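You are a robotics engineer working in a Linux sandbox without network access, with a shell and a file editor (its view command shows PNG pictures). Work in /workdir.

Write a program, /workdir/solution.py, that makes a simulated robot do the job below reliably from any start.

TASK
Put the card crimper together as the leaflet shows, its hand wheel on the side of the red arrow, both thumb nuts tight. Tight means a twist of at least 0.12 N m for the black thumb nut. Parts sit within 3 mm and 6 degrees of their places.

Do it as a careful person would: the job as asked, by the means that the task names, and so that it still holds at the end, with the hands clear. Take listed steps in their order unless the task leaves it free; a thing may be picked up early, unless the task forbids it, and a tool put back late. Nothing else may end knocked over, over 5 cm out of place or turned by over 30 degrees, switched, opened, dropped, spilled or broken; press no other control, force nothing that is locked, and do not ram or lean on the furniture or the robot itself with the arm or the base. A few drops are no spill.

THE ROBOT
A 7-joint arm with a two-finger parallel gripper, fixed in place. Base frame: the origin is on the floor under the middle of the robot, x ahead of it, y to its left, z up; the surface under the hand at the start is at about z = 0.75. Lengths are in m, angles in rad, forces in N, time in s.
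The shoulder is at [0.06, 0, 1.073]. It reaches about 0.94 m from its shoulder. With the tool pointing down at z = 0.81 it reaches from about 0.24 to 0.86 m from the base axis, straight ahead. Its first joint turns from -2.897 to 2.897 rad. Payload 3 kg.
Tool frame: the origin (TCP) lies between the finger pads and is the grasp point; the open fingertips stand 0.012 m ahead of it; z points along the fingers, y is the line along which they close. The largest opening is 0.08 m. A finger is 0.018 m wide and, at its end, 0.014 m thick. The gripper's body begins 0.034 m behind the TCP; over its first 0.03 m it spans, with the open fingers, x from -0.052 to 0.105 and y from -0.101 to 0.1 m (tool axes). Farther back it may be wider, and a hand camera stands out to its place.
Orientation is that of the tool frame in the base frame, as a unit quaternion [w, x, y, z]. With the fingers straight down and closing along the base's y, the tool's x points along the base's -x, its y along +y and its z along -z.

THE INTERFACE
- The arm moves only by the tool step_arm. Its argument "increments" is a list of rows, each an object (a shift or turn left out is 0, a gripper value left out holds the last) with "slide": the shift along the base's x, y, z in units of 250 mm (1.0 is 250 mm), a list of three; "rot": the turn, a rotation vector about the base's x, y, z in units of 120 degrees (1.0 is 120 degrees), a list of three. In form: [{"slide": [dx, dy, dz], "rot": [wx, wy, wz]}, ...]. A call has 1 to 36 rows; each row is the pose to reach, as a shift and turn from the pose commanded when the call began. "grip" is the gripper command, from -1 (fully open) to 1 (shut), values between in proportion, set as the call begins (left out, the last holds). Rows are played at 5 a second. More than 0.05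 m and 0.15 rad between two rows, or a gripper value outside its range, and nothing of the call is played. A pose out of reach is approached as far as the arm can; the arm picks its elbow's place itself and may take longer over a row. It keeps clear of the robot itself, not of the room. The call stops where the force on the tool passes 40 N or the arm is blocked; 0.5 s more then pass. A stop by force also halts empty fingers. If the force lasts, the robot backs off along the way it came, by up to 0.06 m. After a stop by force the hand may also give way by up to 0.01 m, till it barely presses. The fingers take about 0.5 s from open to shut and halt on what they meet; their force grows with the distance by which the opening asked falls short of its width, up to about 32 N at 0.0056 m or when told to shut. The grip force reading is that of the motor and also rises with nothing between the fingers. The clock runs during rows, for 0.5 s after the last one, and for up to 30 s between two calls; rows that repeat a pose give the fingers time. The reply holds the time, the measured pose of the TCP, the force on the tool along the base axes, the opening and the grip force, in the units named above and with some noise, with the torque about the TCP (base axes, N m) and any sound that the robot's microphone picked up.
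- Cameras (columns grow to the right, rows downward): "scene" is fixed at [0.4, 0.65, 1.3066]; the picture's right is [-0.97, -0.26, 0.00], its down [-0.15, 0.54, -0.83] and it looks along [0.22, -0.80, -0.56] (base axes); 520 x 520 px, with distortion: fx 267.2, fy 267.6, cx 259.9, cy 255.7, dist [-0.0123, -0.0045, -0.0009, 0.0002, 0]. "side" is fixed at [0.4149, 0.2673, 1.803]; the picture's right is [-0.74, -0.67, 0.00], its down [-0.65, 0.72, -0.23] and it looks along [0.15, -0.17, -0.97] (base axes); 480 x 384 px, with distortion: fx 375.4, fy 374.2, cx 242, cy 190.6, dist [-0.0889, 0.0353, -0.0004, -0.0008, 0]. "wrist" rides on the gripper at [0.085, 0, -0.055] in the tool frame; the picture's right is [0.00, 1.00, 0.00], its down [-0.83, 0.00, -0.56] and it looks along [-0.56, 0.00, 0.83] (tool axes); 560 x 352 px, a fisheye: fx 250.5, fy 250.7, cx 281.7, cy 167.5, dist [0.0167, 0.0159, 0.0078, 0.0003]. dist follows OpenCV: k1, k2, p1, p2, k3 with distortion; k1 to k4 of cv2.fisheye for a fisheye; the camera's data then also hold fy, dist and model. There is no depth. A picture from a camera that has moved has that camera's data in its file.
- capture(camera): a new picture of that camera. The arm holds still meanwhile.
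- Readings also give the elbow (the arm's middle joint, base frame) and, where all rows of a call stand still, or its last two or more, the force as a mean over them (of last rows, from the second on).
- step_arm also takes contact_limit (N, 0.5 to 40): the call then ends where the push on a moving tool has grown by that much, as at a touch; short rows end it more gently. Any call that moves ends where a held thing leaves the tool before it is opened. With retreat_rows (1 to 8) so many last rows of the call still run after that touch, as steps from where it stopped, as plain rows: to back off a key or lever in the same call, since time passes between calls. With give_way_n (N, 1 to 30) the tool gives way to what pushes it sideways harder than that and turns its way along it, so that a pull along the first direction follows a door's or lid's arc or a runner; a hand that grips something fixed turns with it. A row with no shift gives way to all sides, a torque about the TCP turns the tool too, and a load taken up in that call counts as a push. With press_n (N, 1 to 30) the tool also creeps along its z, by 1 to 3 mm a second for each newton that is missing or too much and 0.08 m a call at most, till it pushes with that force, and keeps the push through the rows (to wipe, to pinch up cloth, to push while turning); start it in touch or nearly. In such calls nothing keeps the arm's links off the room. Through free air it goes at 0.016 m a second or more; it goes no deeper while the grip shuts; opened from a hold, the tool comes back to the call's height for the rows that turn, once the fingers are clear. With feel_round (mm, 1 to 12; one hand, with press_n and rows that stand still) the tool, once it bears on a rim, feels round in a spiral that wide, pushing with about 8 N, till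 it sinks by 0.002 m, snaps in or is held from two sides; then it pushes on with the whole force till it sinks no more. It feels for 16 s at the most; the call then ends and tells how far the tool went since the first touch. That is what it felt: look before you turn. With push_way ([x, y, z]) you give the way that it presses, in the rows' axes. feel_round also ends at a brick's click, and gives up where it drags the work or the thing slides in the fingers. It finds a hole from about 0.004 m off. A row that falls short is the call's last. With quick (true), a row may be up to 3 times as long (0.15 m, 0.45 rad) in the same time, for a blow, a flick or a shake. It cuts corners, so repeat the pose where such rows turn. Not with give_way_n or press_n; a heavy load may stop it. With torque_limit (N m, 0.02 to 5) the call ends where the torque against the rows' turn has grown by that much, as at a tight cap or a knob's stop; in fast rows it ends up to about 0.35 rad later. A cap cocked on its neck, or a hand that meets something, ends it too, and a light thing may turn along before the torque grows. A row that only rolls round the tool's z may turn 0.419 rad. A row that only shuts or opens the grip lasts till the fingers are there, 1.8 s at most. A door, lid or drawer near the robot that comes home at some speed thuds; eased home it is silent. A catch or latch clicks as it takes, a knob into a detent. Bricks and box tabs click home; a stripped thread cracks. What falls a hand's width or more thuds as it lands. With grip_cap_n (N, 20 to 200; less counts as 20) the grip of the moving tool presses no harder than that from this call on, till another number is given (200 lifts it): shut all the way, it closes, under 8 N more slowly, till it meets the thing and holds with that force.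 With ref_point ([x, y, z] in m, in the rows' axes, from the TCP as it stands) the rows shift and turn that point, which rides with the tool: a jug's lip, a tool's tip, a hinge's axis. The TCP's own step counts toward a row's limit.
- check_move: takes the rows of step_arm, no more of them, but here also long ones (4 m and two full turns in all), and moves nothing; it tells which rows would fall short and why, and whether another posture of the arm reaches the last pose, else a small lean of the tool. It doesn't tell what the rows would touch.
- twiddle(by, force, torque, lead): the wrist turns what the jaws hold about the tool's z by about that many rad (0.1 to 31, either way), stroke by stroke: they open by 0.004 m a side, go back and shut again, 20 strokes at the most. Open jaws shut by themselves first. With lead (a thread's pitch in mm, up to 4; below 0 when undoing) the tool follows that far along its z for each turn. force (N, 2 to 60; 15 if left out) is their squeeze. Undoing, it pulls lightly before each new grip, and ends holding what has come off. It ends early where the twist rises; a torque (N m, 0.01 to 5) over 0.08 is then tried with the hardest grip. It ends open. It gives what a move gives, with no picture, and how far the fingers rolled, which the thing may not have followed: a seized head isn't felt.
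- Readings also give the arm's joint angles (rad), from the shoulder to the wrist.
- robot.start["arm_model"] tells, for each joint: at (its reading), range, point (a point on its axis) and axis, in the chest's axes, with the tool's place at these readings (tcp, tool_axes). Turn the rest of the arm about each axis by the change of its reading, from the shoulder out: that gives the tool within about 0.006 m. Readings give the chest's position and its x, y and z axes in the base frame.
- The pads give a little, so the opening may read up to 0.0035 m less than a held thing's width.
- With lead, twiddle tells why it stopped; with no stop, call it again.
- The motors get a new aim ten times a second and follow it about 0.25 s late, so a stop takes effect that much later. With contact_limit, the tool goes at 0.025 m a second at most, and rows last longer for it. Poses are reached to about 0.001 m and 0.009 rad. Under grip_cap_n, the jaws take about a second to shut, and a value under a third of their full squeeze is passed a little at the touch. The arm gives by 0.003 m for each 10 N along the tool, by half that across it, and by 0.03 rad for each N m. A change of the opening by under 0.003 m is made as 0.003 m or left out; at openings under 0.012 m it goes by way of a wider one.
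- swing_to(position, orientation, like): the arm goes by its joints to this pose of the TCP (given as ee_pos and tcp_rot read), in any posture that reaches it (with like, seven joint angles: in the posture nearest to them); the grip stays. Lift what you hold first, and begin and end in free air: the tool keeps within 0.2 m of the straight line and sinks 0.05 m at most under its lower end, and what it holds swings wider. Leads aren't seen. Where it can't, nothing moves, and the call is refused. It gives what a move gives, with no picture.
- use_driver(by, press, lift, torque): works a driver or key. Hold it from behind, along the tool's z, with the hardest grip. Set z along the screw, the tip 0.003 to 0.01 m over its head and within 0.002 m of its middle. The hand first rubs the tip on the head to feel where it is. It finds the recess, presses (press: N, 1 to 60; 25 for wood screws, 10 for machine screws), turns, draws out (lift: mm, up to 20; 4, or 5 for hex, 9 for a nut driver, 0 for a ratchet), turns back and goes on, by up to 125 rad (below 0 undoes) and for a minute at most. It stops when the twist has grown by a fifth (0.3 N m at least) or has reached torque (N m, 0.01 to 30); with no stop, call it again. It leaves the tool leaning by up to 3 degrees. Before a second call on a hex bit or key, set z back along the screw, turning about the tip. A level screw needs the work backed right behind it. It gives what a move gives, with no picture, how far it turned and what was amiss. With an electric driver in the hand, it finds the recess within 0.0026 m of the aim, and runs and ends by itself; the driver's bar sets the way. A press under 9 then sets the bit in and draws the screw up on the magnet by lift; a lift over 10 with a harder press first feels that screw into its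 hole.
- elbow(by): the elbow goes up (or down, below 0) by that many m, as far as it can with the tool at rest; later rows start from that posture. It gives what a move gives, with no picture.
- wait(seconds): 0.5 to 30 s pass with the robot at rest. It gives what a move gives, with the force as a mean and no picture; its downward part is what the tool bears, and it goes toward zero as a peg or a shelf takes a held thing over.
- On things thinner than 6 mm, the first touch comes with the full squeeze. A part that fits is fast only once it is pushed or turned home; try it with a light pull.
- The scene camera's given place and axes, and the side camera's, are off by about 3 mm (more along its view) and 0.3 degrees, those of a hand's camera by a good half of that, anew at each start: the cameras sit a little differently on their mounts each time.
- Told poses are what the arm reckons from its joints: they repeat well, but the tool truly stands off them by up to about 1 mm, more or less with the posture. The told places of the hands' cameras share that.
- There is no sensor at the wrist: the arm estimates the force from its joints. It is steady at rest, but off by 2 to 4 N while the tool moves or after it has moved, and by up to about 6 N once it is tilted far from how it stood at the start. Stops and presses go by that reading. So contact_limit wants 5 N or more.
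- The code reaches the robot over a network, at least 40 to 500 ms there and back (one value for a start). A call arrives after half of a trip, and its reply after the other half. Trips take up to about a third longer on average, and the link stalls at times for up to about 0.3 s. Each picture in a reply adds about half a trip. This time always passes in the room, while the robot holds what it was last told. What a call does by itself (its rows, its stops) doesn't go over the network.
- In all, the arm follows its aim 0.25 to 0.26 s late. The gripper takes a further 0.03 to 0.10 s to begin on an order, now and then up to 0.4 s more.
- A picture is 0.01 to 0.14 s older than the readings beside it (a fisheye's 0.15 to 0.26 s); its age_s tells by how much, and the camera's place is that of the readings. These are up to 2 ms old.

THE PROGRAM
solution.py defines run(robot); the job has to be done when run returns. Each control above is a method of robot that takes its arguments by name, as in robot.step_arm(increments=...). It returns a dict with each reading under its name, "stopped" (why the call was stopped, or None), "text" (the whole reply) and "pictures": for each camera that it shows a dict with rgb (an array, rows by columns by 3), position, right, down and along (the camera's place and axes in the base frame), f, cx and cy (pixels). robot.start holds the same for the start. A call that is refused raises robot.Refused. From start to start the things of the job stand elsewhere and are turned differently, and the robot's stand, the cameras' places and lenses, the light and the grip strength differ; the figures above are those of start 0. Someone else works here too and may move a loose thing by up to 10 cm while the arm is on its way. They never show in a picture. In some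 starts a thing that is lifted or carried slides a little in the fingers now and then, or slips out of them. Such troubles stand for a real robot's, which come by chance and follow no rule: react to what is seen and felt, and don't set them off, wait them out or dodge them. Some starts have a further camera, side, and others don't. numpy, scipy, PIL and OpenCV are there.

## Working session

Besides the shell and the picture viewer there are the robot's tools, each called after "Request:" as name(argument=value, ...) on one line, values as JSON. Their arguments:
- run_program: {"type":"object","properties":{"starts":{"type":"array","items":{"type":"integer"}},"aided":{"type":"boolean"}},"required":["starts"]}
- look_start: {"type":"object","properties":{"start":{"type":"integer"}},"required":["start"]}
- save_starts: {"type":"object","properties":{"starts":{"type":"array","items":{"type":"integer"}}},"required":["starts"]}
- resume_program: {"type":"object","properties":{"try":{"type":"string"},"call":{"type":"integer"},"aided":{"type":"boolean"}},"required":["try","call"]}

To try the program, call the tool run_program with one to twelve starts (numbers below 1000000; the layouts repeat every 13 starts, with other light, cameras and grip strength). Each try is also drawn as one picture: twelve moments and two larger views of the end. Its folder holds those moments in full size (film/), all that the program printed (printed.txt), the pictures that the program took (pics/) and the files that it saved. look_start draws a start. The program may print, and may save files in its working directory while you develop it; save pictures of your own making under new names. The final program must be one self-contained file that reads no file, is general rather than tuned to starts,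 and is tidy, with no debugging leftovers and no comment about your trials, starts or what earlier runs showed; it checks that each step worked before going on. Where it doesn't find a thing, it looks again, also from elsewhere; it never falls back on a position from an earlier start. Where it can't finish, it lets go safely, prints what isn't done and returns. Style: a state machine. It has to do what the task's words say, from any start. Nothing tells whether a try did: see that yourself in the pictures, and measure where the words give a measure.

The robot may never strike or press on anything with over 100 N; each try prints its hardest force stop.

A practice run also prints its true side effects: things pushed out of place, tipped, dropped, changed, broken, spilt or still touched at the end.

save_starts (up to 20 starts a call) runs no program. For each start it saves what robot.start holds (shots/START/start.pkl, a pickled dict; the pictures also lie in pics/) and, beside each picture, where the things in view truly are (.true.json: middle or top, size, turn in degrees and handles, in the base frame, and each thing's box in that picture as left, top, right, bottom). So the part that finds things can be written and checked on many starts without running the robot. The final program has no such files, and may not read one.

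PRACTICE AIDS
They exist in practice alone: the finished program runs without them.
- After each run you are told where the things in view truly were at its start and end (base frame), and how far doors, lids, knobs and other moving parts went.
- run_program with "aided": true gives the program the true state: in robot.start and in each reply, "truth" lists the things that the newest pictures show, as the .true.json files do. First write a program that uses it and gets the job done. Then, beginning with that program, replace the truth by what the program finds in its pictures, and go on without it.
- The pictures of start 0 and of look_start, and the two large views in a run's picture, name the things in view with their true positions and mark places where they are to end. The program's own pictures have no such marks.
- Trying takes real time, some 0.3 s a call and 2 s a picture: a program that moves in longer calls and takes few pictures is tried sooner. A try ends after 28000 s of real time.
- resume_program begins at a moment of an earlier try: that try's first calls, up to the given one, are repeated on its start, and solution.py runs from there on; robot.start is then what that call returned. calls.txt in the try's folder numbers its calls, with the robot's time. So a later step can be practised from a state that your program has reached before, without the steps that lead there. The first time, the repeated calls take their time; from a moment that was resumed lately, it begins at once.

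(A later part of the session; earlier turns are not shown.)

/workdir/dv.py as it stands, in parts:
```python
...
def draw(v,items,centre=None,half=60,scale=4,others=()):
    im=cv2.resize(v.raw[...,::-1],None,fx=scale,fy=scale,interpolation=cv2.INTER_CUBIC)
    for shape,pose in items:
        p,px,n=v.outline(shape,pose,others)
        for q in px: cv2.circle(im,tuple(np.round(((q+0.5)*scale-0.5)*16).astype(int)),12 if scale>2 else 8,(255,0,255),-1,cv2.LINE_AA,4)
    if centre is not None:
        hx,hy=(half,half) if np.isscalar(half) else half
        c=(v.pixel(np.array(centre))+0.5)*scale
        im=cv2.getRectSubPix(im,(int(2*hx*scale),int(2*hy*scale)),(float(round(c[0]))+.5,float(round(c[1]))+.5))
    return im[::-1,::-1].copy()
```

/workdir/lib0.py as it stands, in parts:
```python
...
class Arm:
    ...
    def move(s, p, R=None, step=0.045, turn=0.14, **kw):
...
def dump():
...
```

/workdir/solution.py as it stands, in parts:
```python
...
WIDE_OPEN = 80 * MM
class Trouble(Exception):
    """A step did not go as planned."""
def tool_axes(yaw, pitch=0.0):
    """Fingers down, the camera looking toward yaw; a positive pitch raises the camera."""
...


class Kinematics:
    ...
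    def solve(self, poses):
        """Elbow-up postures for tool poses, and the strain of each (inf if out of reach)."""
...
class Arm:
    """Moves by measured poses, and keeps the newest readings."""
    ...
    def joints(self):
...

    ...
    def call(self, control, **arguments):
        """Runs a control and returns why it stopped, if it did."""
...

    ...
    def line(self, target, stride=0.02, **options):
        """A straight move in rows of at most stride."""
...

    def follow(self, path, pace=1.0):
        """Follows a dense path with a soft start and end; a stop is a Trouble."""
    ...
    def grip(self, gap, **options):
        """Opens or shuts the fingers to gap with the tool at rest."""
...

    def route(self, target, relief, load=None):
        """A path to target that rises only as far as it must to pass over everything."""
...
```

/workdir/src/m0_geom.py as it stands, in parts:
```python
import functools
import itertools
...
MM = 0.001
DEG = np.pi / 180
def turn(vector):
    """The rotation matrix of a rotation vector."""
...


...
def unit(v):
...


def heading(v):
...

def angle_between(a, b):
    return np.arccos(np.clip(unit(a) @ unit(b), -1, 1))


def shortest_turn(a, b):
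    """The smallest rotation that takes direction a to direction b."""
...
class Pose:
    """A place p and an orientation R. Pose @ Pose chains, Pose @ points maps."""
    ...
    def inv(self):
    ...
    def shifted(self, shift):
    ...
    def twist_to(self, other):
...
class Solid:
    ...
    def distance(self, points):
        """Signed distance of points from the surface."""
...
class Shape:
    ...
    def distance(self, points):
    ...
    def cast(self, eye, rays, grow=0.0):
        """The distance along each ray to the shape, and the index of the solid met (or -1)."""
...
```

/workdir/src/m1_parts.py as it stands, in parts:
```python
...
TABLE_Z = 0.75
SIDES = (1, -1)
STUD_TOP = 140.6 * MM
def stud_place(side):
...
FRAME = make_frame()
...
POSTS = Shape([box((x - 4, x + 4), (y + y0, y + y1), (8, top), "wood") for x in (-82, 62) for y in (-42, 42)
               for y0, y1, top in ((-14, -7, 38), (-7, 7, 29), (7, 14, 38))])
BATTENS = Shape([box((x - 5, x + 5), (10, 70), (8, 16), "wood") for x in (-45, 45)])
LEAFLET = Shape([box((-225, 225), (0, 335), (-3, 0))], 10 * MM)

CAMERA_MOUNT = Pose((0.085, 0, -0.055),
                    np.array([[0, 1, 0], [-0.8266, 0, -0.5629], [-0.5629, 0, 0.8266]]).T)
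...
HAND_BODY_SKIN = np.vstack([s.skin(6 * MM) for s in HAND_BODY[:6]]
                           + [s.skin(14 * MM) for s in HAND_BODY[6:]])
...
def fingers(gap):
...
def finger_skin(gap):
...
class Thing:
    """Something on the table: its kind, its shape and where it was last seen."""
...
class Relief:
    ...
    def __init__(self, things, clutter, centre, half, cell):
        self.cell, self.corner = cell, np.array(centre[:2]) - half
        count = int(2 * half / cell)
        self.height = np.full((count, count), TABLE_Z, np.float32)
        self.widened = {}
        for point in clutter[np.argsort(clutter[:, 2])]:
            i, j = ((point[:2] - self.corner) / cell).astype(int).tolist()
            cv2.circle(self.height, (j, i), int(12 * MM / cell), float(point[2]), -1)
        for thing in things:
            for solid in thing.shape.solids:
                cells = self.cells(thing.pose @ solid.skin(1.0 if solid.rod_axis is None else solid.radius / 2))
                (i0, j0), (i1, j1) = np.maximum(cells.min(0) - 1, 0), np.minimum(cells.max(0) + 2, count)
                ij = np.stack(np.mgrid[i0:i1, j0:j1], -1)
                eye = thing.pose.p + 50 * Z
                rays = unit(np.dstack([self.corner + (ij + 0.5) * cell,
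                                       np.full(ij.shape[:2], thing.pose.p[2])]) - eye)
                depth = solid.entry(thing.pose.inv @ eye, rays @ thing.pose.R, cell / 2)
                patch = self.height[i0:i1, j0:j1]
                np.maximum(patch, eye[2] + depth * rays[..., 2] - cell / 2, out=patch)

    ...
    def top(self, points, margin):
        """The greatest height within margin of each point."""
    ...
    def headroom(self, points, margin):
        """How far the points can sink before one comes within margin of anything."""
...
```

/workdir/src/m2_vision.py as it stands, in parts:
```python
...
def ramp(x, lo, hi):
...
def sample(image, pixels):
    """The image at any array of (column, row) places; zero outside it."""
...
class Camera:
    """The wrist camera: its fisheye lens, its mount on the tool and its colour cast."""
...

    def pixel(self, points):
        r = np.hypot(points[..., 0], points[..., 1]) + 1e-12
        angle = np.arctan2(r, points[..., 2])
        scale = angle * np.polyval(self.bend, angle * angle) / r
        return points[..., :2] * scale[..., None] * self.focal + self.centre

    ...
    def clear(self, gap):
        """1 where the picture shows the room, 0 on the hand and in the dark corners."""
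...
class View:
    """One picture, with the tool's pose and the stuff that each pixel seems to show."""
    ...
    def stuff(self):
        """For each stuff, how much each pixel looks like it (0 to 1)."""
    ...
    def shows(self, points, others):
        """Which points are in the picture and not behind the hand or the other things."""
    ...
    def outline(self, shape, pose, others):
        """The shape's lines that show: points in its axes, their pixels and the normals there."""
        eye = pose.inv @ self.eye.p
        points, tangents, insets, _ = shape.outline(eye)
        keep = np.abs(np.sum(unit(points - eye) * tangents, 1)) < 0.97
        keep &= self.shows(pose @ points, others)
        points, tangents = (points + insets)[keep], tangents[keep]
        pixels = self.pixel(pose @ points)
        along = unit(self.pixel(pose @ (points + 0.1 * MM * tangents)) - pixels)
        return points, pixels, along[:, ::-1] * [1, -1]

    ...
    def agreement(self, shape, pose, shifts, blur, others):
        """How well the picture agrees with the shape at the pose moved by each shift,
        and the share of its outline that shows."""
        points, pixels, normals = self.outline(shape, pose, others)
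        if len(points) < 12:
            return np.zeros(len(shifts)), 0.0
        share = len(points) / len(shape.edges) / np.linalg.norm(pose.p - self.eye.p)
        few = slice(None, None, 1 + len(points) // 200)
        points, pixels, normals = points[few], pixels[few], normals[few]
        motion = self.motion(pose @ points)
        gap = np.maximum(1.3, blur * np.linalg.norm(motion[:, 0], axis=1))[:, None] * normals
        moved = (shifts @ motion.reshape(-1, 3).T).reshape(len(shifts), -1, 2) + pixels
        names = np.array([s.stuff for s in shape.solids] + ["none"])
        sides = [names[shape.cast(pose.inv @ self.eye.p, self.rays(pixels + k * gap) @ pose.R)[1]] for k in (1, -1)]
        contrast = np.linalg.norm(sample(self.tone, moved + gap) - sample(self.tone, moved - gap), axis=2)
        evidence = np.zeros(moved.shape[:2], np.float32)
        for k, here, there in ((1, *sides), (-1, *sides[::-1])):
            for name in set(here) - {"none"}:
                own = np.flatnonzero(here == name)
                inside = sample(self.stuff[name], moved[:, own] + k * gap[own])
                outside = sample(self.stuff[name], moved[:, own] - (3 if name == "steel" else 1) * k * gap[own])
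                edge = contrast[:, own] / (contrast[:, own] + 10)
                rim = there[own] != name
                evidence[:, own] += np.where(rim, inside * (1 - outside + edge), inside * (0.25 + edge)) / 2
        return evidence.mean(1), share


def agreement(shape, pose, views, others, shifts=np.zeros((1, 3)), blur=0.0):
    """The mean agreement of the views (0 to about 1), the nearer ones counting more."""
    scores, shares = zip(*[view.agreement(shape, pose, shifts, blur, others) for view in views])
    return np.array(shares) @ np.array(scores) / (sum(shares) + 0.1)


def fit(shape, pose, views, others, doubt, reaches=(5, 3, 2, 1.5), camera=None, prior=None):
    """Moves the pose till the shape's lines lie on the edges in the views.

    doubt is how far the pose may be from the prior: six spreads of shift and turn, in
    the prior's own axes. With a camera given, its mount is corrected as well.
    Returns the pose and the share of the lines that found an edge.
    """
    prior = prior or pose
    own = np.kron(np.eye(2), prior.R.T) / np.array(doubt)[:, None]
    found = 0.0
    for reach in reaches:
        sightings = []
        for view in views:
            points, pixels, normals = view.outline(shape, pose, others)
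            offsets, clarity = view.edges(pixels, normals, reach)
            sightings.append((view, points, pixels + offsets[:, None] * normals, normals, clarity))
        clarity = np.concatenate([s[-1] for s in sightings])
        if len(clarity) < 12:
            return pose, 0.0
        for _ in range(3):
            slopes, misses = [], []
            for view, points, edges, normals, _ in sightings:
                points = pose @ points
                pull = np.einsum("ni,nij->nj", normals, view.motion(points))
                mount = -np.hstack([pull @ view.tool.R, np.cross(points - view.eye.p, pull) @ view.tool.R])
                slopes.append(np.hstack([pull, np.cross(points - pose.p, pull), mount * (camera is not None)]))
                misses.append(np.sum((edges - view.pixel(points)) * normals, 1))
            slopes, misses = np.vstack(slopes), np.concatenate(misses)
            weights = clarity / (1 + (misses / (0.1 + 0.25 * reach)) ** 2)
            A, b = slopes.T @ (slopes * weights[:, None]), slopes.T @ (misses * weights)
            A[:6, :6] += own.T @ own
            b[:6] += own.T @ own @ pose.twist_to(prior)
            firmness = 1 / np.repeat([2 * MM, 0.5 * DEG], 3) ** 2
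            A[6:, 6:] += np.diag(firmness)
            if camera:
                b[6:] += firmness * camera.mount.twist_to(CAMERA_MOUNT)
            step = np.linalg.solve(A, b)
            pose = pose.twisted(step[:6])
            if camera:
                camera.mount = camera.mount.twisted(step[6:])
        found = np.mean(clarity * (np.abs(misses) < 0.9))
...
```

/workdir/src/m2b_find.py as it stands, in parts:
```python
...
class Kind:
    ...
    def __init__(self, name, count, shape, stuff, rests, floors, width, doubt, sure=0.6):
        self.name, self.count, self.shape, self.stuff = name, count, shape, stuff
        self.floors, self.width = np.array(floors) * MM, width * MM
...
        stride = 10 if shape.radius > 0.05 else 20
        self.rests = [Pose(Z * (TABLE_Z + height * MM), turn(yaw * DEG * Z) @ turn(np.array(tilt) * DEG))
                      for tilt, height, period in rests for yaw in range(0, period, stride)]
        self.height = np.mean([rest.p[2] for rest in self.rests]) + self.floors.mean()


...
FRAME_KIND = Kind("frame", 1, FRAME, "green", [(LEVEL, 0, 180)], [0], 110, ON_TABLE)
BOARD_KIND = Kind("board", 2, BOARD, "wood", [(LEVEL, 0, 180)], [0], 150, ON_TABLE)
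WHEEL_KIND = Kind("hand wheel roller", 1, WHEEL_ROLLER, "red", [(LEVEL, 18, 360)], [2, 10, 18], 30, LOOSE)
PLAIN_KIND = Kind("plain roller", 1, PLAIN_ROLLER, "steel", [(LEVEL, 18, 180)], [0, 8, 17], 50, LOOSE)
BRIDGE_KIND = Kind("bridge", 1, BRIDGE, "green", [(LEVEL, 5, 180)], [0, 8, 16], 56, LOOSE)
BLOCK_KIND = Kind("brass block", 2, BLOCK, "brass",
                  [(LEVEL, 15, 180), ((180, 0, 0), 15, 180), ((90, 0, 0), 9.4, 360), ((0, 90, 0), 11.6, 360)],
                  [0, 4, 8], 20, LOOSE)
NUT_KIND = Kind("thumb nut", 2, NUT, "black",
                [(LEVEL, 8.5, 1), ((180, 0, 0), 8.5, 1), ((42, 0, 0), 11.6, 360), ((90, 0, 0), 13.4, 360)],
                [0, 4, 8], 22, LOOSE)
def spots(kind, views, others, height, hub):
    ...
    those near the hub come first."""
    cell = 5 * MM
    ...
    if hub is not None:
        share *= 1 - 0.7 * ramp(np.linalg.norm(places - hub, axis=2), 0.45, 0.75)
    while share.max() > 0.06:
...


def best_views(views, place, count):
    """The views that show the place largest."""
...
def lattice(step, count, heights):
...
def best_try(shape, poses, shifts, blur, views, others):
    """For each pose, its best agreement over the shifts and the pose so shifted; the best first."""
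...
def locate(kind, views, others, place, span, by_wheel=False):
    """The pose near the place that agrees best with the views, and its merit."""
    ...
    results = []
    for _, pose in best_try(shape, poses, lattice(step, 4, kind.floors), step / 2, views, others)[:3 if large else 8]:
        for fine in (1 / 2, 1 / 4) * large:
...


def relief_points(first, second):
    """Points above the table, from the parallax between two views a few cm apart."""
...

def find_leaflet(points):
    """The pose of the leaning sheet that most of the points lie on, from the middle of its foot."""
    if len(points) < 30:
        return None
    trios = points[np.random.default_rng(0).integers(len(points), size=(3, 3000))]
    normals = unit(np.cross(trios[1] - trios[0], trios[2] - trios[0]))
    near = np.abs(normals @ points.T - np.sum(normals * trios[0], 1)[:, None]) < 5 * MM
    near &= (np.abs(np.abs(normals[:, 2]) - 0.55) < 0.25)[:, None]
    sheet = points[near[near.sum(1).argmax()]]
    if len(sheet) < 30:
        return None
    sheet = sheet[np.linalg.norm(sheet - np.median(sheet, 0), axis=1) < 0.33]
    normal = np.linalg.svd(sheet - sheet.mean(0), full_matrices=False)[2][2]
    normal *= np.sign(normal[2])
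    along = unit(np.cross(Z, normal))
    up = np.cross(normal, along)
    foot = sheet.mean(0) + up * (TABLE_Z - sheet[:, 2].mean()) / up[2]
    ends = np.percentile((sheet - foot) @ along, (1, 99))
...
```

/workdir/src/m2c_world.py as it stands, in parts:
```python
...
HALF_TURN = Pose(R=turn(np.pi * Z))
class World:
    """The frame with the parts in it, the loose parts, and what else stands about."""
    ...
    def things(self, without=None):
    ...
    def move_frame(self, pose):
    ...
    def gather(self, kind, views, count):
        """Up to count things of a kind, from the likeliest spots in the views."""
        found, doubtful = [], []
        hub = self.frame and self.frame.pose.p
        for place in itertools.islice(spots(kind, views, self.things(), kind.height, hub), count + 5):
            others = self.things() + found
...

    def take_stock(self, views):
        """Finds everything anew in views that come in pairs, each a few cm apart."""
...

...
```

View /workdir/v/a.png

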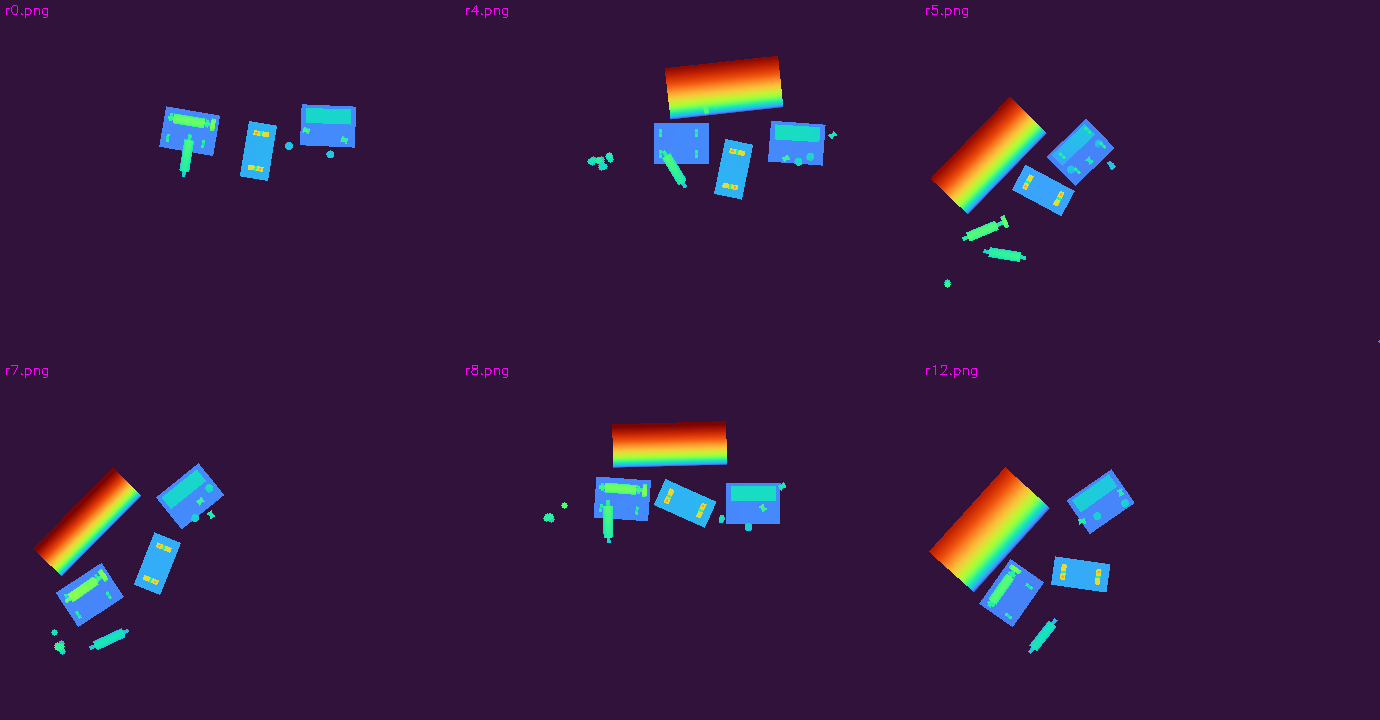

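```bash
cd /workdir; python3 - <<'E'
p='src/m1_parts.py'; s=open(p).read()
s=s.replace('(0, 335), (-3, 0))], 10 * MM)','(0, 335), (-100, 0))], 20 * MM)\nLEAFLET_SLOPE = 54 * DEG').replace('int(12 * MM / cell)','int(18 * MM / cell)')
open(p,'w').write(s)

p='src/m2_vision.py'; s=open(p).read()
s=s.replace('''        """The shape's lines that show: points in its axes, their pixels and the normals there."""''','''        """The shape's lines that show: points in its axes, their pixels, the normals
        there, and the share of its near side that they make up."""''')
s=s.replace('''        keep &= self.shows(pose @ points, others)
''','''        facing = keep.sum()
        keep &= self.shows(pose @ points, others)
''')
s=s.replace("return points, pixels, along[:, ::-1] * [1, -1]","return points, pixels, along[:, ::-1] * [1, -1], len(points) / max(facing, 1)")
s=s.replace("        points, pixels, normals = self.outline(shape, pose, others)","        points, pixels, normals, share = self.outline(shape, pose, others)")
s=s.replace("        share = len(points) / len(shape.edges) / np.linalg.norm(pose.p - self.eye.p)\n","")
s=s.replace("points, pixels, normals = view.outline(shape, pose, others)","points, pixels, normals, _ = view.outline(shape, pose, others)")
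s=s.replace('''    """The mean agreement of the views (0 to about 1), the nearer ones counting more."""''','''    """The mean agreement of the views (0 to about 1); what is hidden counts a little against it."""''')
s=s.replace("/ (sum(shares) + 0.1)","/ (0.8 * sum(shares) + 0.2 * len(views))")
s=s.replace('''six spreads of shift and turn, in
    the prior's own axes. With a camera given, its mount is corrected as well.''','''six spreads, of shift and of turn.
    With a camera given, its mount is corrected as well.''')
s=s.replace("    own = np.kron(np.eye(2), prior.R.T) / np.array(doubt)[:, None]\n","    trust = 1 / np.array(doubt) ** 2\n")
s=s.replace('''            A[:6, :6] += own.T @ own
            b[:6] += own.T @ own @ pose.twist_to(prior)
''','''            A[:6, :6] += np.diag(trust)
            b[:6] += trust * pose.twist_to(prior)
''')
s=s.replace('''    def pixel(self, points):
        return self.camera.pixel(self.eye.inv @ points)
''','''    def in_hand(self):
        """The same view in the tool's axes."""
        view = copy.copy(self)
        view.tool = Pose()
        return view

    def pixel(self, points):
        return self.camera.pixel(self.eye.inv @ points)
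''')
open(p,'w').write(s)
p='src/m0_geom.py'; s=open(p).read()
s=s.replace("import functools","import copy\nimport functools")
s=s.replace('''def angle_between(''','''def spreads(*values):
    """Three lengths in mm and three angles in degrees, in m and rad."""
    return np.array(values) * np.repeat([MM, DEG], 3)


def angle_between(''')
open(p,'w').write(s)

p='src/m2b_find.py'; s=open(p).read()
s=s.replace("self.sure, self.doubt = sure, np.array(doubt) * np.repeat([MM, DEG], 3)","self.sure, self.doubt = sure, doubt")
s=s.replace("LEVEL, ON_TABLE, LOOSE = (0, 0, 0), (20, 20, 0.3, 0.1, 0.1, 10), (10, 10, 10, 10, 10, 10)","LEVEL = (0, 0, 0)\nON_TABLE, LOOSE = spreads(20, 20, 0.3, 0.1, 0.1, 10), spreads(10, 10, 10, 10, 10, 10)")
s=s.replace("150, ON_TABLE)","150, ON_TABLE, 0.42)").replace("[0, 4, 8], 20, LOOSE)","[0, 4, 8], 20, LOOSE, 0.45)").replace("56, LOOSE)","56, LOOSE, 0.66)")
s=s.replace("share *= 1 - 0.7 * ramp(np.linalg.norm(places - hub, axis=2), 0.45, 0.75)","share *= 1 - ramp(np.linalg.norm(places - hub, axis=2), 0.45, 0.85)")
s=s.replace("lattice(step, 4, kind.floors), step / 2, views, others)","lattice(step, 4, kind.floors), step / 2, views[:3], others)")
i=s.index('def find_leaflet(')
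s=s[:i]+'''def find_leaflet(points):
    """The pose of the leaning sheet that most of the points lie on, from the middle of its foot."""
    best = np.zeros((0, 3))
    for yaw in np.arange(0, 360, 0.5) * DEG:
        R = turn(yaw * Z) @ turn(LEAFLET_SLOPE * X)
        depths = points @ R[:, 2]
        order = np.argsort(depths)
        counts = np.searchsorted(depths[order], depths[order] + 10 * MM) - np.arange(len(points))
        if counts.max(initial=0) > len(best):
            best, axes = points[order[counts.argmax():][:counts.max()]], R
    if len(best) < 40:
        return None
    sheet = best[np.linalg.norm(best - np.median(best, 0), axis=1) < 0.33]
    foot = sheet.mean(0) + axes[:, 1] * (TABLE_Z - sheet[:, 2].mean()) / axes[2, 1]
    ends = np.percentile((sheet - foot) @ axes[:, 0], (1, 99))
    return Pose(foot + axes[:, 0] * ends.mean(), axes)
'''
open(p,'w').write(s)

p='src/m2c_world.py'; s=open(p).read()
i=s.index('    def take_stock(')
s=s[:i]+'''    def take_stock(self, views, pairs):
        """Finds anew all that stands round the frame; pairs are views a few cm apart."""
        points = np.vstack([relief_points(*pair) for pair in pairs])
        if self.leaflet is None and (pose := find_leaflet(points)):
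            self.leaflet = Thing(None, LEAFLET, pose)
        self.boards, self.fittings, self.loose = [], [], []
        self.boards = self.gather(BOARD_KIND, views, 2)
        for kind in (BRIDGE_KIND, WHEEL_KIND, PLAIN_KIND, BLOCK_KIND, NUT_KIND):
            self.loose += self.gather(kind, views, kind.count - sum(t.kind is kind for t in self.mounted))
        self.find_fittings(views)
        for thing in self.things():
            points = points[thing.shape.distance(thing.pose.inv @ points) > 0.035]
        company = np.sum(np.linalg.norm(points[:, None] - points[None], axis=2) < 0.02, 1)
        self.clutter = points[company > 4]

    def find_fittings(self, views):
        """Puts the cradle's posts and the bridge's battens on the boards that carry them."""
        for shape in (POSTS, BATTENS):
            ways = []
            for board, way in itertools.product(self.boards, (Pose(), HALF_TURN)):
                pose = board.pose @ way
                covered = any(np.linalg.norm(pose @ (0, 0.04, 0.021) - t.pose.p) < 0.015 for t in self.loose)
                edges = fit(shape, pose, best_views(views, pose.p, 4), self.loose, [1 * MM] * 6, (2, 1.5))[1]
                ways.append((edges + (covered and shape is BATTENS), pose))
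            print('   fittings', np.round([w[0] for w in ways], 2))
            if ways:
                self.fittings.append(Thing(None, shape, max(ways, key=lambda way: way[0])[1]))
'''
s=s.replace("        found, doubtful = [], []\n","        found, doubtful = [], []\n").replace("kind.height, hub), count + 5):","kind.height, hub), count and count + 5):")
open(p,'w').write(s)
E
sed -i 's/p,px,n=v.outline/p,px,n,_=v.outline/' dv.py
cat > src/m4_plan.py <<'E'


# ----------------------------------------------------------------------------
# The steps of the leaflet, and how to hold each part
# ----------------------------------------------------------------------------

class Grasp:
    """The tool's pose in a part's axes, the width between the pads, and how awkward it is."""

    def __init__(self, pose, width, cost):
        self.pose, self.width, self.cost = pose, width * MM, cost


def top_grasps(width, yaws, pitches, heights, rolls=(0,), shifts=(0,)):
    """Grasps from above; of each list, the first value is the best one."""
    grasps = []
    for yaw, pitch, height, roll, shift in itertools.product(yaws, pitches, heights, rolls, shifts):
        lean = turn(roll * DEG * X)
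        cost = (abs(pitch - pitches[0]) + abs(roll)) / 40 + abs(height - heights[0]) / 6 + abs(shift) / 15
        grasps.append(Grasp(Pose(lean @ (shift, 0, height) * MM, lean @ tool_axes(yaw * DEG, pitch * DEG)), width, cost))
    return grasps


def spins(axis, degrees):
    return [Pose(R=turn(axis * angle * DEG)) for angle in degrees]


class Step:
    """A part, its seat in the frame, how far above the seat it comes free,
    the turns that leave it the same, and the grasps with which it can be put in."""

    def __init__(self, name, kind, seat, rise, turns, grasps):
        self.name, self.kind, self.seat, self.rise = name, kind, Pose(seat), rise * MM
        self.turns, self.grasps = turns, grasps


def leaflet_steps():
    rolls = (0, -15, 15, -30, 30)
    by_body = top_grasps(36, (0, 180), (0, 12, 24, 36, -12), (3,), rolls, (0, -10, 10, -20, 20))
    by_flanges = top_grasps(23, (90, 270), (0, 10, 20, -10), (13, 15))
    across = top_grasps(56, (0, 180), (0, 12, 24, -12), (3, 6, 9), (0,), (0, -15, 15, -30, 30))
    by_rim = top_grasps(27, range(0, 360, 15), (0,), (7, 9, 11))
    either_way = spins(Z, (0, 180))
    steps = [Step("the hand wheel roller", WHEEL_KIND, Z * 43.6 * MM, 76.4, spins(X, rolls), by_body),
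             Step("the plain roller", PLAIN_KIND, Z * 79.8 * MM, 40.2,
                  [a @ b for a in either_way for b in spins(X, rolls)], by_body)]
    steps += [Step("a brass block", BLOCK_KIND, np.array([70 * s, 0, 101]) * MM, 16, either_way, by_flanges)
              for s in SIDES]
    steps += [Step("the bridge", BRIDGE_KIND, Z * 121 * MM, 25, either_way, across)]
    steps += [Step("a thumb nut", NUT_KIND, stud_place(s) + Z * 134.5 * MM, 15, spins(Z, range(0, 360, 30)), by_rim)
              for s in SIDES]
    return steps


def upright(thing):
    """Turns a round part about its own axis, which can't be seen, so that its top is up."""
    x, _, z = thing.pose.R.T
    if thing.kind in (WHEEL_KIND, PLAIN_KIND):
        y = unit(np.cross(Z, x))
        thing.pose = Pose(thing.pose.p, np.array([x, y, np.cross(x, y)]).T)
    elif thing.kind is NUT_KIND and abs(z[2]) < 0.999:
        x = unit(np.cross(Z, z))
        thing.pose = Pose(thing.pose.p, np.array([x, np.cross(z, x), z]).T)


def righting_grasps(part):
    """Grasps about a level line through a fallen block or nut, at every slant."""
    ways = [(X, 27, 2.5)] if part.kind is NUT_KIND else [(X, 23, 6.5), (Y, 18.6, 6.5)]
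    grasps = []
    for (axis, width, middle), sign in itertools.product(ways, SIDES):
        y = part.pose.R @ axis * sign
        if abs(y[2]) < 0.4:
            x = unit(np.cross(y, -Z))
            for pitch, lift in itertools.product(range(-35, 56, 5), (3, 6, 9)):
                R = np.array([x, y, np.cross(x, y)]).T @ turn(pitch * DEG * Y)
                tool = Pose(part.pose @ (Z * middle * MM) + (lift - 3) * MM * Z - 3 * MM * R[:, 2], R)
                grasps.append(Grasp(part.pose.inv @ tool, width, (lift - 3) / 8 + abs(pitch) / 100))
    return grasps


class Planner:
    """Chooses tool poses that the arm reaches and at which the hand touches nothing."""

    PLAYS = (16 * MM, 10 * MM, 6 * MM)

    def __init__(self, kinematics, world):
        self.kinematics, self.world = kinematics, world

    @staticmethod
    def crowding(tool, gaps, relief):
        """0 where the hand has room to spare, more where it is tight, inf where it would touch."""
        tips = tool @ np.vstack([finger_skin(round(gap, 3)) for gap in gaps])
        body = tool @ HAND_BODY_SKIN
        cost = 0.0
        for points, margins in ((tips, (3, 2, 1)), (body, (12, 5, 2))):
            cost += next((c for c, m in zip((0, 0.4, 1.2), margins) if relief.headroom(points, m * MM) > 0), np.inf)
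            if np.isinf(cost):
                break
        return cost

    def picks(self, part, grasps):
        """The grasps that can be taken: cost, grasp and opening, the best first."""
        tools = [part.pose @ grasp.pose for grasp in grasps]
        strains = np.maximum(*(self.kinematics.solve([t.shifted(up * Z) for t in tools])[1] for up in (0, 0.05)))
        around, bare = self.world.relief(part.pose.p), self.world.relief(part.pose.p, part)
        picks = []
        for grasp, tool, strain in zip(grasps, tools, strains):
            if np.isfinite(strain) and np.isfinite(self.crowding(tool, [grasp.width], bare)):
                cost, play = min((self.crowding(tool, [grasp.width + play], around) + 0.3 * k, play)
                                 for k, play in enumerate(self.PLAYS))
                if np.isfinite(cost):
                    picks.append((cost + strain + grasp.cost, grasp, grasp.width + play))
        return sorted(picks, key=lambda pick: pick[0])

    def best_move(self, picks, goals_for, relief, headway):
        """The best pick together with a goal for the part: (cost, grasp, opening, goal)."""
        best = (np.inf, None, None, None)
        for cost, grasp, opening in picks:
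            if cost >= best[0]:
                break
            goals = [(c, goal) for c, goal in goals_for(grasp) if cost + c < best[0]]
            if not goals:
                continue
            tools = [goal @ grasp.pose for _, goal in goals]
            strains = np.maximum(*(self.kinematics.solve([t.shifted(up * Z) for t in tools])[1] for up in (0, headway)))
            totals = cost + strains + [c for c, _ in goals]
            for k in np.argsort(totals):
                if totals[k] >= best[0]:
                    break
                total = totals[k] + self.crowding(tools[k], [grasp.width, grasp.width + RELEASE], relief)
                if total < best[0]:
                    best = (total, grasp, opening, goals[k][1])
        return best

    def assembly(self, part, step):
        """How to take the part and put it on its seat in one go."""
        seat = self.world.frame.pose @ step.seat

        def goals_for(grasp):
            goals = [seat @ spin for spin in step.turns]
            return [(abs((goal @ grasp.pose).R[2, 1]) * 4, goal) for goal in goals]

        return self.best_move(self.picks(part, step.grasps), goals_for,
                              self.world.relief(seat.p, part), step.rise + 0.04)

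    def free_places(self, part, near):
        """Flat, roomy places on the table or a board, the best first."""
        world = self.world
        relief = world.relief(without=part)
        row = np.array([thing.pose.p for thing in [world.frame] + world.boards])
        places = np.vstack([lattice(0.02, 7, [0]) + centre for centre in row])
        places[:, 2] = relief.top(places, 0)
        ring = places[:, None] + 0.022 * np.array([spin.R[:, 0] for spin in spins(Z, range(0, 360, 30))])
        flat = np.all(np.abs(relief.top(ring, 0) - places[:, 2:]) < 1 * MM, 1) & (places[:, 2] < TABLE_Z + 0.01)
        flat &= (relief.top(places, 0.035) < places[:, 2] + 1 * MM) & (np.linalg.norm(places[:, :2], axis=1) > 0.42)
        flat &= np.min(np.linalg.norm(places[:, None] - row, axis=2), 1) < 0.15
        cost = np.linalg.norm(places - near, axis=1) * 3
        cost += sum(np.minimum(relief.top(places, r) - places[:, 2], 0.04) * 12 for r in (0.06, 0.09, 0.12))
        chosen = []
        for k in np.argsort(np.where(flat, cost, np.inf))[:flat.sum()]:
            if len(chosen) < 3 and all(np.linalg.norm(places[k] - p) > 0.06 for p in chosen):
                chosen.append(places[k])
        return chosen

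    def righting(self, part):
        """How to take a fallen or hemmed-in part and set it down better."""
        tilt = angle_between(part.pose.R[:, 2], Z)
        ideal = tilt if tilt < 120 * DEG else tilt - 90 * DEG * (1 + (part.kind is NUT_KIND) * 0)
        leans = (0, 8, 16, 24) if part.kind is NUT_KIND and tilt < 120 * DEG else (0, 5, 10)
        picks = self.picks(part, righting_grasps(part))
        moves = []
        for place in self.free_places(part, part.pose.p):

            def goals_for(grasp):
                hinge = (part.pose @ grasp.pose).R[:, 1]
                way = np.sign(np.cross(part.pose.R[:, 2], Z) @ hinge) or 1
                goals = []
                for angle, cost in [(ideal - lean * DEG, lean / 15) for lean in leans] + [(0, 6)]:
                    R = turn(hinge * way * angle) @ part.pose.R
                    R = shortest_turn(hinge, hinge * [1, 1, 0]) @ R
                    lowest = (part.shape.skin @ R[2]).min()
                    goals += [(cost, Pose(place - lowest * Z, spin.R @ R)) for spin in spins(Z, range(0, 360, 30))]
                return [(c, g) for c, g in goals if (g @ grasp.pose).R[2, 2] < -0.5]

            moves.append(self.best_move(picks, goals_for, self.world.relief(place, part), 0.05))
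        return min(moves, key=lambda move: move[0], default=(np.inf, None, None, None))

    def viewpoint(self, place, distance, yaw, pitch, relief, hiders=()):
        """A tool pose from which the camera looks at the place, as near the wish as may be."""
        bearing = heading(place - self.kinematics.shoulder)
        tools, costs = [], []
        for farther, aside, lower in itertools.product((0, 0.03, 0.06, 0.1), (0, 1, -1, 2, -2, 3, -3), (0, 1, -1, 2, -2, 3)):
            axes = tool_axes(bearing + (yaw + 15 * aside) * DEG, (pitch - 10 * lower) * DEG) @ CAMERA_MOUNT.R
            tools.append(Pose(place - (distance + farther) * axes[:, 2], axes) @ CAMERA_MOUNT.inv)
            costs.append(farther * 12 + abs(aside) * 0.4 + abs(lower) * 0.3)
        costs = costs + self.kinematics.solve(tools)[1]
        best = (np.inf, None)
        for k in np.argsort(costs):
            if costs[k] >= best[0]:
                break
            if relief.headroom(tools[k] @ np.vstack([HAND_BODY_SKIN, finger_skin(WIDE_OPEN)]), 14 * MM) > 0:
                eye = tools[k] @ CAMERA_MOUNT.p
                sight = place + lattice(8 * MM, 1, [4 * MM]) - eye
                hidden = sum(np.mean(t.shape.cast(t.pose.inv @ eye, unit(sight) @ t.pose.R)[0]
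                                     < np.linalg.norm(sight, axis=1)) for t in hiders)
                best = min(best, (costs[k] + 4 * hidden, tools[k]), key=lambda b: b[0])
        return best[1]


RELEASE = 9 * MM
E
cat > src/m5_job.py <<'E'


# ----------------------------------------------------------------------------
# The job, as a state machine: each state is a method that returns the next one
# ----------------------------------------------------------------------------

IN_HAND = spreads(4, 0.7, 0.8, 1.0, 6, 1.0)


class Job:
    def __init__(self, robot):
        self.robot, self.arm, self.world = robot, Arm(robot), World()
        self.camera = Camera(robot.start["pictures"]["wrist"])
        self.planner = Planner(self.arm.kinematics, self.world)
        self.steps = leaflet_steps()
        self.views, self.troubles = [], 0
        self.part = self.held = self.grasp = self.opening = self.goal = None

    def run(self):
        state = self.sweep
        while state:
            STATE(self, state)
            try:
                state = state()
            except (Trouble, self.robot.Refused) as trouble:
                print(f"{state.__name__}: {trouble}")
                state = self.recover

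    @property
    def step(self):
        return self.steps[len(self.world.mounted)]

    # -- Moving and looking --------------------------------------------------

    def travel(self, tool):
        """Goes to a tool pose over everything on the table, with what is held."""
        carrying = self.held is not None
        load = self.held @ self.part.shape.skin if carrying else None
        relief = self.world.relief(without=self.part if carrying else None)
        self.arm.follow(self.arm.route(tool, relief, load), 0.7 if carrying else 1.0)

    def look(self):
        picture = self.robot.capture(camera="wrist")["pictures"]["wrist"]
        return View(self.camera, picture, self.arm.pose.p, self.arm.gap)

    def look_at(self, place, distance, wishes, target=None):
        """Views of a place from several sides, each wish a yaw and a pitch in degrees."""
        views, relief = [], self.world.relief()
        for yaw, pitch in wishes:
            tool = self.planner.viewpoint(place, distance, yaw, pitch, relief, self.world.things(target))
            if tool is not None:
                self.travel(tool)
                views.append(self.look())
        if not views:
            raise Trouble("the camera can't be brought to the place")
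        return views

    def station(self, bearing, radius, pitch):
        """A tool pose high over the table."""
        hub = self.arm.kinematics.shoulder
        return Pose(hub * [1, 1, 0] + (radius * np.cos(bearing), radius * np.sin(bearing), TABLE_Z + 0.31),
                    tool_axes(bearing, pitch * DEG))

    def in_turn(self, bearings):
        """The bearings, beginning at the end that is nearer to the hand."""
        here = heading(self.arm.pose.p - self.arm.kinematics.shoulder)
        return bearings if here < np.mean(bearings) else bearings[::-1]

    # -- Finding the things --------------------------------------------------

    def sweep(self):
        """Looks round the table for the frame."""
        self.arm.grip(WIDE_OPEN)
        self.views = []
        for bearing in self.in_turn(np.arange(-60, 91, 30) * DEG):
            self.travel(self.station(bearing, 0.52, 5))
            self.views.append(self.look())
        found = self.world.gather(FRAME_KIND, self.views, 1)
        if not found:
            raise Trouble("the frame is not to be seen")
        self.world.frame = found[0]
        return self.overview

    def overview(self):
        """Looks over all that stands round the frame."""
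        reach = self.world.frame.pose.p - self.arm.kinematics.shoulder
        radius = np.clip(np.hypot(*reach[:2]), 0.6, 0.7)
        self.pairs = []
        for bearing in self.in_turn(heading(reach) + np.linspace(-0.36, 0.36, 4) / radius):
            tool = self.station(bearing, radius, -6)
            pair = []
            for side in self.in_turn(bearing + np.array([-1, 1]) * 0.03) - bearing:
                self.travel(tool.shifted(side * tool.R[:, 1]))
                pair.append(self.look())
            self.pairs.append(pair)
        self.views += sum(self.pairs, [])
        pose = find_leaflet(np.vstack([relief_points(*pair) for pair in self.pairs]))
        if pose:
            self.world.leaflet = Thing(None, LEAFLET, pose)
        return self.calibrate

    def calibrate(self):
        """Measures the frame from all sides, which also shows how the camera sits on the hand."""
        frame = self.world.frame
        views = self.look_at(frame.pose.p + 0.06 * Z, 0.24, ((-85, 5), (0, 20), (90, -5), (165, 10)), frame)
        pose, _ = locate(FRAME_KIND, views, [], frame.pose.p, 0.012)
        pose, found = fit(FRAME, Pose(pose.p * [1, 1, 0] + TABLE_Z * Z, turn(heading(pose.R[:, 0]) * Z)), views, [],
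                          spreads(20, 20, 0.02, 0.03, 0.03, 10), (5, 3, 2, 1.5, 1.5), self.camera)
        if found < 0.5:
            raise Trouble("the frame is not where it was seen")
        arrow = lattice(3 * MM, 2, [0]) + np.array([97, -40, 14.5]) * MM
        red = [sum(sample(v.stuff["red"], v.pixel(way @ arrow)).mean() for v in views)
               for way in (pose, pose @ HALF_TURN)]
        print('   arrow', red, 'found', found, 'mount', CAMERA_MOUNT.twist_to(self.camera.mount) * 1000)
        frame.pose = pose if red[0] > red[1] else pose @ HALF_TURN
        self.world.take_stock(self.views + views, self.pairs)
        return self.examine

    def examine(self):
        """Looks closely at the next part and plans how to take it."""
        kind = self.step.kind
        parts = [thing for thing in self.world.loose if thing.kind is kind]
        if not parts:
            raise Trouble(f"no {kind.name} is to be seen")
        part = self.part = max(parts, key=lambda thing: thing.pose.R[2, 2])
        self.arm.grip(WIDE_OPEN)
        views = self.look_at(part.pose.p, 0.15 + 0.7 * kind.shape.radius, ((-40, 5), (40, 5)), part)
        pose, merit = locate(kind, views, self.world.things(part), part.pose.p, 0.012 + 0.1 * kind.shape.radius)
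        print('   examine', kind.name, round(merit, 2), pose.p, pose.R[:, 2])
        if merit < 0.5:
            self.world.mirages.append((kind, part.pose.p))
            raise Trouble(f"the {kind.name} is not where it was seen")
        part.pose = pose
        upright(part)
        cost, self.grasp, self.opening, self.goal = self.planner.assembly(part, self.step)
        self.righting = bool(cost > 5)
        if self.righting and kind.count == 2:
            cost, self.grasp, self.opening, self.goal = self.planner.righting(part)
        if np.isinf(cost):
            raise Trouble(f"the hand has no room to take the {kind.name}")
        print('   plan', round(cost, 2), self.righting, self.grasp.pose.p, self.grasp.pose.R[:, 2], self.opening)
        return self.pick

    # -- Handling a part -----------------------------------------------------

    def pick(self):
        """Takes the part, after a last look from just above it."""
        arm, part, grasp = self.arm, self.part, self.grasp
        self.travel((part.pose @ grasp.pose).shifted(0.04 * Z))
        views, others = [self.look()], self.world.things(part)
        pose, found = fit(part.shape, part.pose, views, others, spreads(2, 2, 0.3, 0.5, 0.5, 1))
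        print('   last look', round(merit(part.shape, pose, views, others, found), 2), part.pose.twist_to(pose) * 1000)
        if merit(part.shape, pose, views, others, found) < 0.45:
            raise Trouble(f"the {part.kind.name} has moved")
        part.pose = pose
        tool = pose @ grasp.pose
        arm.grip(self.opening)
        if arm.line(tool.shifted(0.025 * Z), 0.008) or arm.line(tool, 0.003, contact_limit=8):
            raise Trouble("the fingers met something on the way down")
        arm.grip(0)
        print('   gap', arm.gap, arm.force)
        if not -5 * MM < arm.gap - grasp.width < 2 * MM:
            raise Trouble(f"the fingers did not shut on the {part.kind.name}")
        self.held = arm.pose.inv @ pose
        self.held.p[1] = grasp.pose.inv.p[1]
        arm.line(arm.pose.shifted(0.03 * Z), 0.006)
        print('   lifted', arm.gap, arm.force)
        return self.set_down if self.righting else self.align

    def check_hold(self, views):
        """Measures how the part sits in the fingers."""
        shape, views = self.part.shape, [view.in_hand() for view in views]
        if self.arm.gap < self.grasp.width - 5 * MM:
            self.held = None
            raise Trouble(f"the {self.part.kind.name} has slipped out")
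        start = self.held
        for step in (2 * MM, 0.7 * MM):
            turns = [Pose(R=turn(Y * k * step * 25)) @ start for k in range(-2, 3)]
            shifts = lattice(step, 3, [0])[:, [0, 2, 1]]
            start = best_try(shape, turns, shifts, step / 2, views, [])[0][1]
        held, found = fit(shape, start, views, [], IN_HAND, (6, 4, 3, 2), prior=self.held)
        print('   hold', round(merit(shape, held, views, [], found), 2), self.held.twist_to(start) * 1000, self.held.twist_to(held) * 1000)
        self.held = held

    def check_frame(self, views):
        """Measures the frame anew, with the hand turned as it will be at the seat."""
        world = self.world
        for view in views:
            view.hide(self.part.shape, view.tool @ self.held)
        pose, found = fit(FRAME, world.frame.pose, views, world.mounted, spreads(5, 5, 1, 0.15, 0.15, 2))
        print('   frame', round(found, 2), world.frame.pose.twist_to(pose) * 1000)
        if found < 0.4:
            raise Trouble("the frame has moved")
        world.move_frame(pose)

    def tool_at(self, above):
        """The tool's pose that holds the part so far above its seat."""
        return (self.world.frame.pose @ self.seat).shifted(above * Z) @ self.held.inv

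    def align(self):
        """Measures the frame and the part from both sides of the seat, then from just over it."""
        arm, step = self.arm, self.step
        self.seat = self.world.frame.pose.inv @ self.goal
        lowest = (self.goal @ self.part.shape.skin)[:, 2].min()
        high = self.tool_at(TABLE_Z + STUD_TOP + 0.018 - lowest)
        sides = [high.shifted(side * 0.085 * unit(high.R[:, 1] * [1, 1, 0])) for side in SIDES]
        views = []
        for tool in sorted(sides, key=lambda tool: np.linalg.norm(tool.p - arm.pose.p)):
            if np.isfinite(arm.kinematics.solve([tool])[1][0]):
                self.travel(tool)
                views.append(self.look())
        self.check_hold(views)
        self.check_frame(views)
        self.travel(self.tool_at(TABLE_Z + STUD_TOP + 0.018 - lowest))
        arm.line(self.tool_at(step.rise + 6 * MM), 0.006)
        last = self.look()
        self.check_hold([last])
        self.check_frame(views + [last])
        return self.insert

    def insert(self):
        """Lowers the part onto its seat, feeling round where it catches."""
        arm, step = self.arm, self.step
        for _ in range(3):
            arm.line(self.tool_at(step.rise + 2 * MM), 0.002)
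            miss = arm.pose.twist_to(self.tool_at(step.rise + 2 * MM))
            print('   miss', miss * 1000)
            if np.linalg.norm(miss[:2]) + np.linalg.norm(miss[3:]) * self.part.shape.radius < 0.35 * MM:
                break
        if step.kind is NUT_KIND:
            return self.screw
        for _ in range(6):
            above = (arm.pose.p - self.tool_at(0).p)[2]
            stopped = arm.line(self.tool_at(max(above - 0.05, -3 * MM)), 1.5 * MM, contact_limit=7)
            above = (arm.pose.p - self.tool_at(0).p)[2]
            print('   lowered', stopped, round(above * 1000, 1), arm.force)
            if above < 1.5 * MM:
                return self.release
            if stopped:
                arm.play([arm.pose] * 3, press_n=8, feel_round=3, push_way=[0, 0, -1])
                print('   felt', arm.pose.twist_to(self.tool_at(0)) * 1000)
        raise Trouble(f"{step.name} does not go in")

    def screw(self):
        arm = self.arm
        stopped = arm.line(self.tool_at(self.step.rise - 5 * MM), 0.7 * MM, contact_limit=5)
        print('   lowered', stopped, arm.pose.twist_to(self.tool_at(0)) * 1000, arm.force)
        self.look()
        for _ in range(4):
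            arm.call("twiddle", by=25, force=20, torque=0.2, lead=1.0)
            print(arm.reading["text"][-400:])
            print('   twiddled', arm.pose.twist_to(self.tool_at(0)) * 1000, arm.force)
            self.look()
        return self.release

    def let_go(self):
        """Opens the fingers a little and draws them straight up."""
        self.part.pose, self.held = self.arm.pose @ self.held, None
        self.arm.grip(self.grasp.width + RELEASE)
        lift = TABLE_Z + STUD_TOP + 0.03 - self.arm.pose.p[2]
        self.arm.line(self.arm.pose.shifted(np.clip(lift, 0.035, 0.035 if self.righting else 0.2) * Z), 0.008)

    def release(self):
        """Lets go, and sees whether the part sits on its seat."""
        self.let_go()
        world, part = self.world, self.part
        views = [self.look()]
        seat = world.frame.pose @ self.seat
        pose, found = fit(part.shape, seat, views, [world.frame] + world.mounted, spreads(3, 3, 3, 3, 3, 3))
        print('   seated', round(found, 2), seat.twist_to(pose) * 1000)
        part.pose = seat
        world.loose.remove(part)
        world.mounted.append(part)
        return self.examine if len(world.mounted) < len(self.steps) else None

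    def set_down(self):
        """Sets the part down where it is easier to take."""
        arm = self.arm
        self.travel((self.goal @ self.held.inv).shifted(0.025 * Z))
        self.check_hold([self.look()])
        tool = self.goal @ self.held.inv
        arm.line(tool.shifted(4 * MM * Z), 0.005, contact_limit=8)
        arm.line(tool.shifted(-0.5 * MM * Z), 1 * MM, contact_limit=5)
        self.let_go()
        return self.examine

    def recover(self):
        return None


def run(robot):
    Job(robot).run()
E
python3 - <<'E'
p='/workdir/src/m2_vision.py'; s=open(p).read()
s=s.replace('''    def pixel(self, points):
        return self.camera.pixel(self.eye.inv @ points)
''','''    def hide(self, shape, pose):
        """Leaves out the pixels that a held part covers."""
        rays = self.camera.rays[::2, ::2] @ (pose.R.T @ self.eye.R).T
        free = np.isinf(shape.cast(pose.inv @ self.eye.p, rays, 0.5 * MM)[0]).astype(np.float32)
        self.clear = self.clear * cv2.erode(cv2.resize(free, self.clear.shape[::-1]), np.ones((3, 3)))

    def pixel(self, points):
        return self.camera.pixel(self.eye.inv @ points)
''')
open(p,'w').write(s)
E
cat > src/dev_run.py <<'E'


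import pickle as _pickle, time as _time, traceback as _tb
np.set_printoptions(precision=3,suppress=True,linewidth=200)
LOG=dict(calls=[],marks=[],fits=[])
class LogRobot:
    def __init__(s, robot):
        s.r=robot; s.Refused=robot.Refused; s.start=robot.start; s.n=0
        LOG['start']=s.pack(robot.start)
    def pack(s,r):
        r=dict(r)
        if r.get('pictures'):
            p=dict(r['pictures']['wrist']); p['png']=cv2.imencode('.png',p.pop('rgb'))[1]; r['pictures']={'wrist':p}
        return r
    def __getattr__(s,name):
        f=getattr(s.r,name)
        def g(**kw):
            s.n+=1; COUNT[0]=s.n
            try: r=f(**kw)
            except s.Refused as e:
                LOG['calls'].append((name,kw,str(e))); raise
            LOG['calls'].append((name,kw,s.pack(r)))
            if 't' in r: COUNT[1]=r['t']
            snd=[l for l in r['text'].splitlines() if 'sound' in l.lower() or 'heard' in l.lower()]
            if snd or (r['stopped'] and 'contact_limit' not in kw) or 'press_n' in kw: print('   [%d %s]'%(s.n,name),r['stopped'],snd,{k:v for k,v in r.items() if k not in('pictures','truth','text','stopped','elbow','chest position','chest axes','tcp_rot','ee_pos','t','joint angles','gripper_force')})
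            return r
        return g
COUNT=[0,0]; T0=_time.process_time()
def STATE(job,state):
    print('%s [call %d, t %.0f, cpu %.0f]'%(state.__name__.upper(),COUNT[0],COUNT[1],_time.process_time()-T0),job.arm.joints.round(2) if state.__name__ in('pick','align','insert') else '')
_fit=fit
SHAPES={id(v):k for k,v in list(globals().items()) if isinstance(v,Shape)}
def fit(shape,pose,views,*a,**k):
    p,f=_fit(shape,pose,views,*a,**k)
    LOG['fits'].append((COUNT[0],SHAPES.get(id(shape)),p.p,p.R,f,[(v.n,v.eye.p,v.eye.R) for v in views]))
    return p,f
_look=Job.look
def _l(self):
    v=_look(self); v.n=COUNT[0]; return v
Job.look=_l
_run=run
def run(robot):
    try: _run(LogRobot(robot))
    finally: _pickle.dump(LOG,open('log.pkl','wb'))
E
cat > b.sh <<'E'
#!/bin/bash
cd /workdir; ./build.sh m0_geom m1_parts m2_vision m2b_find m2c_world m3_arm m4_plan m5_job dev_run
E
chmod +x b.sh; ./b.sh; wc -l solution.py
```

```text
1515 solution.py
```

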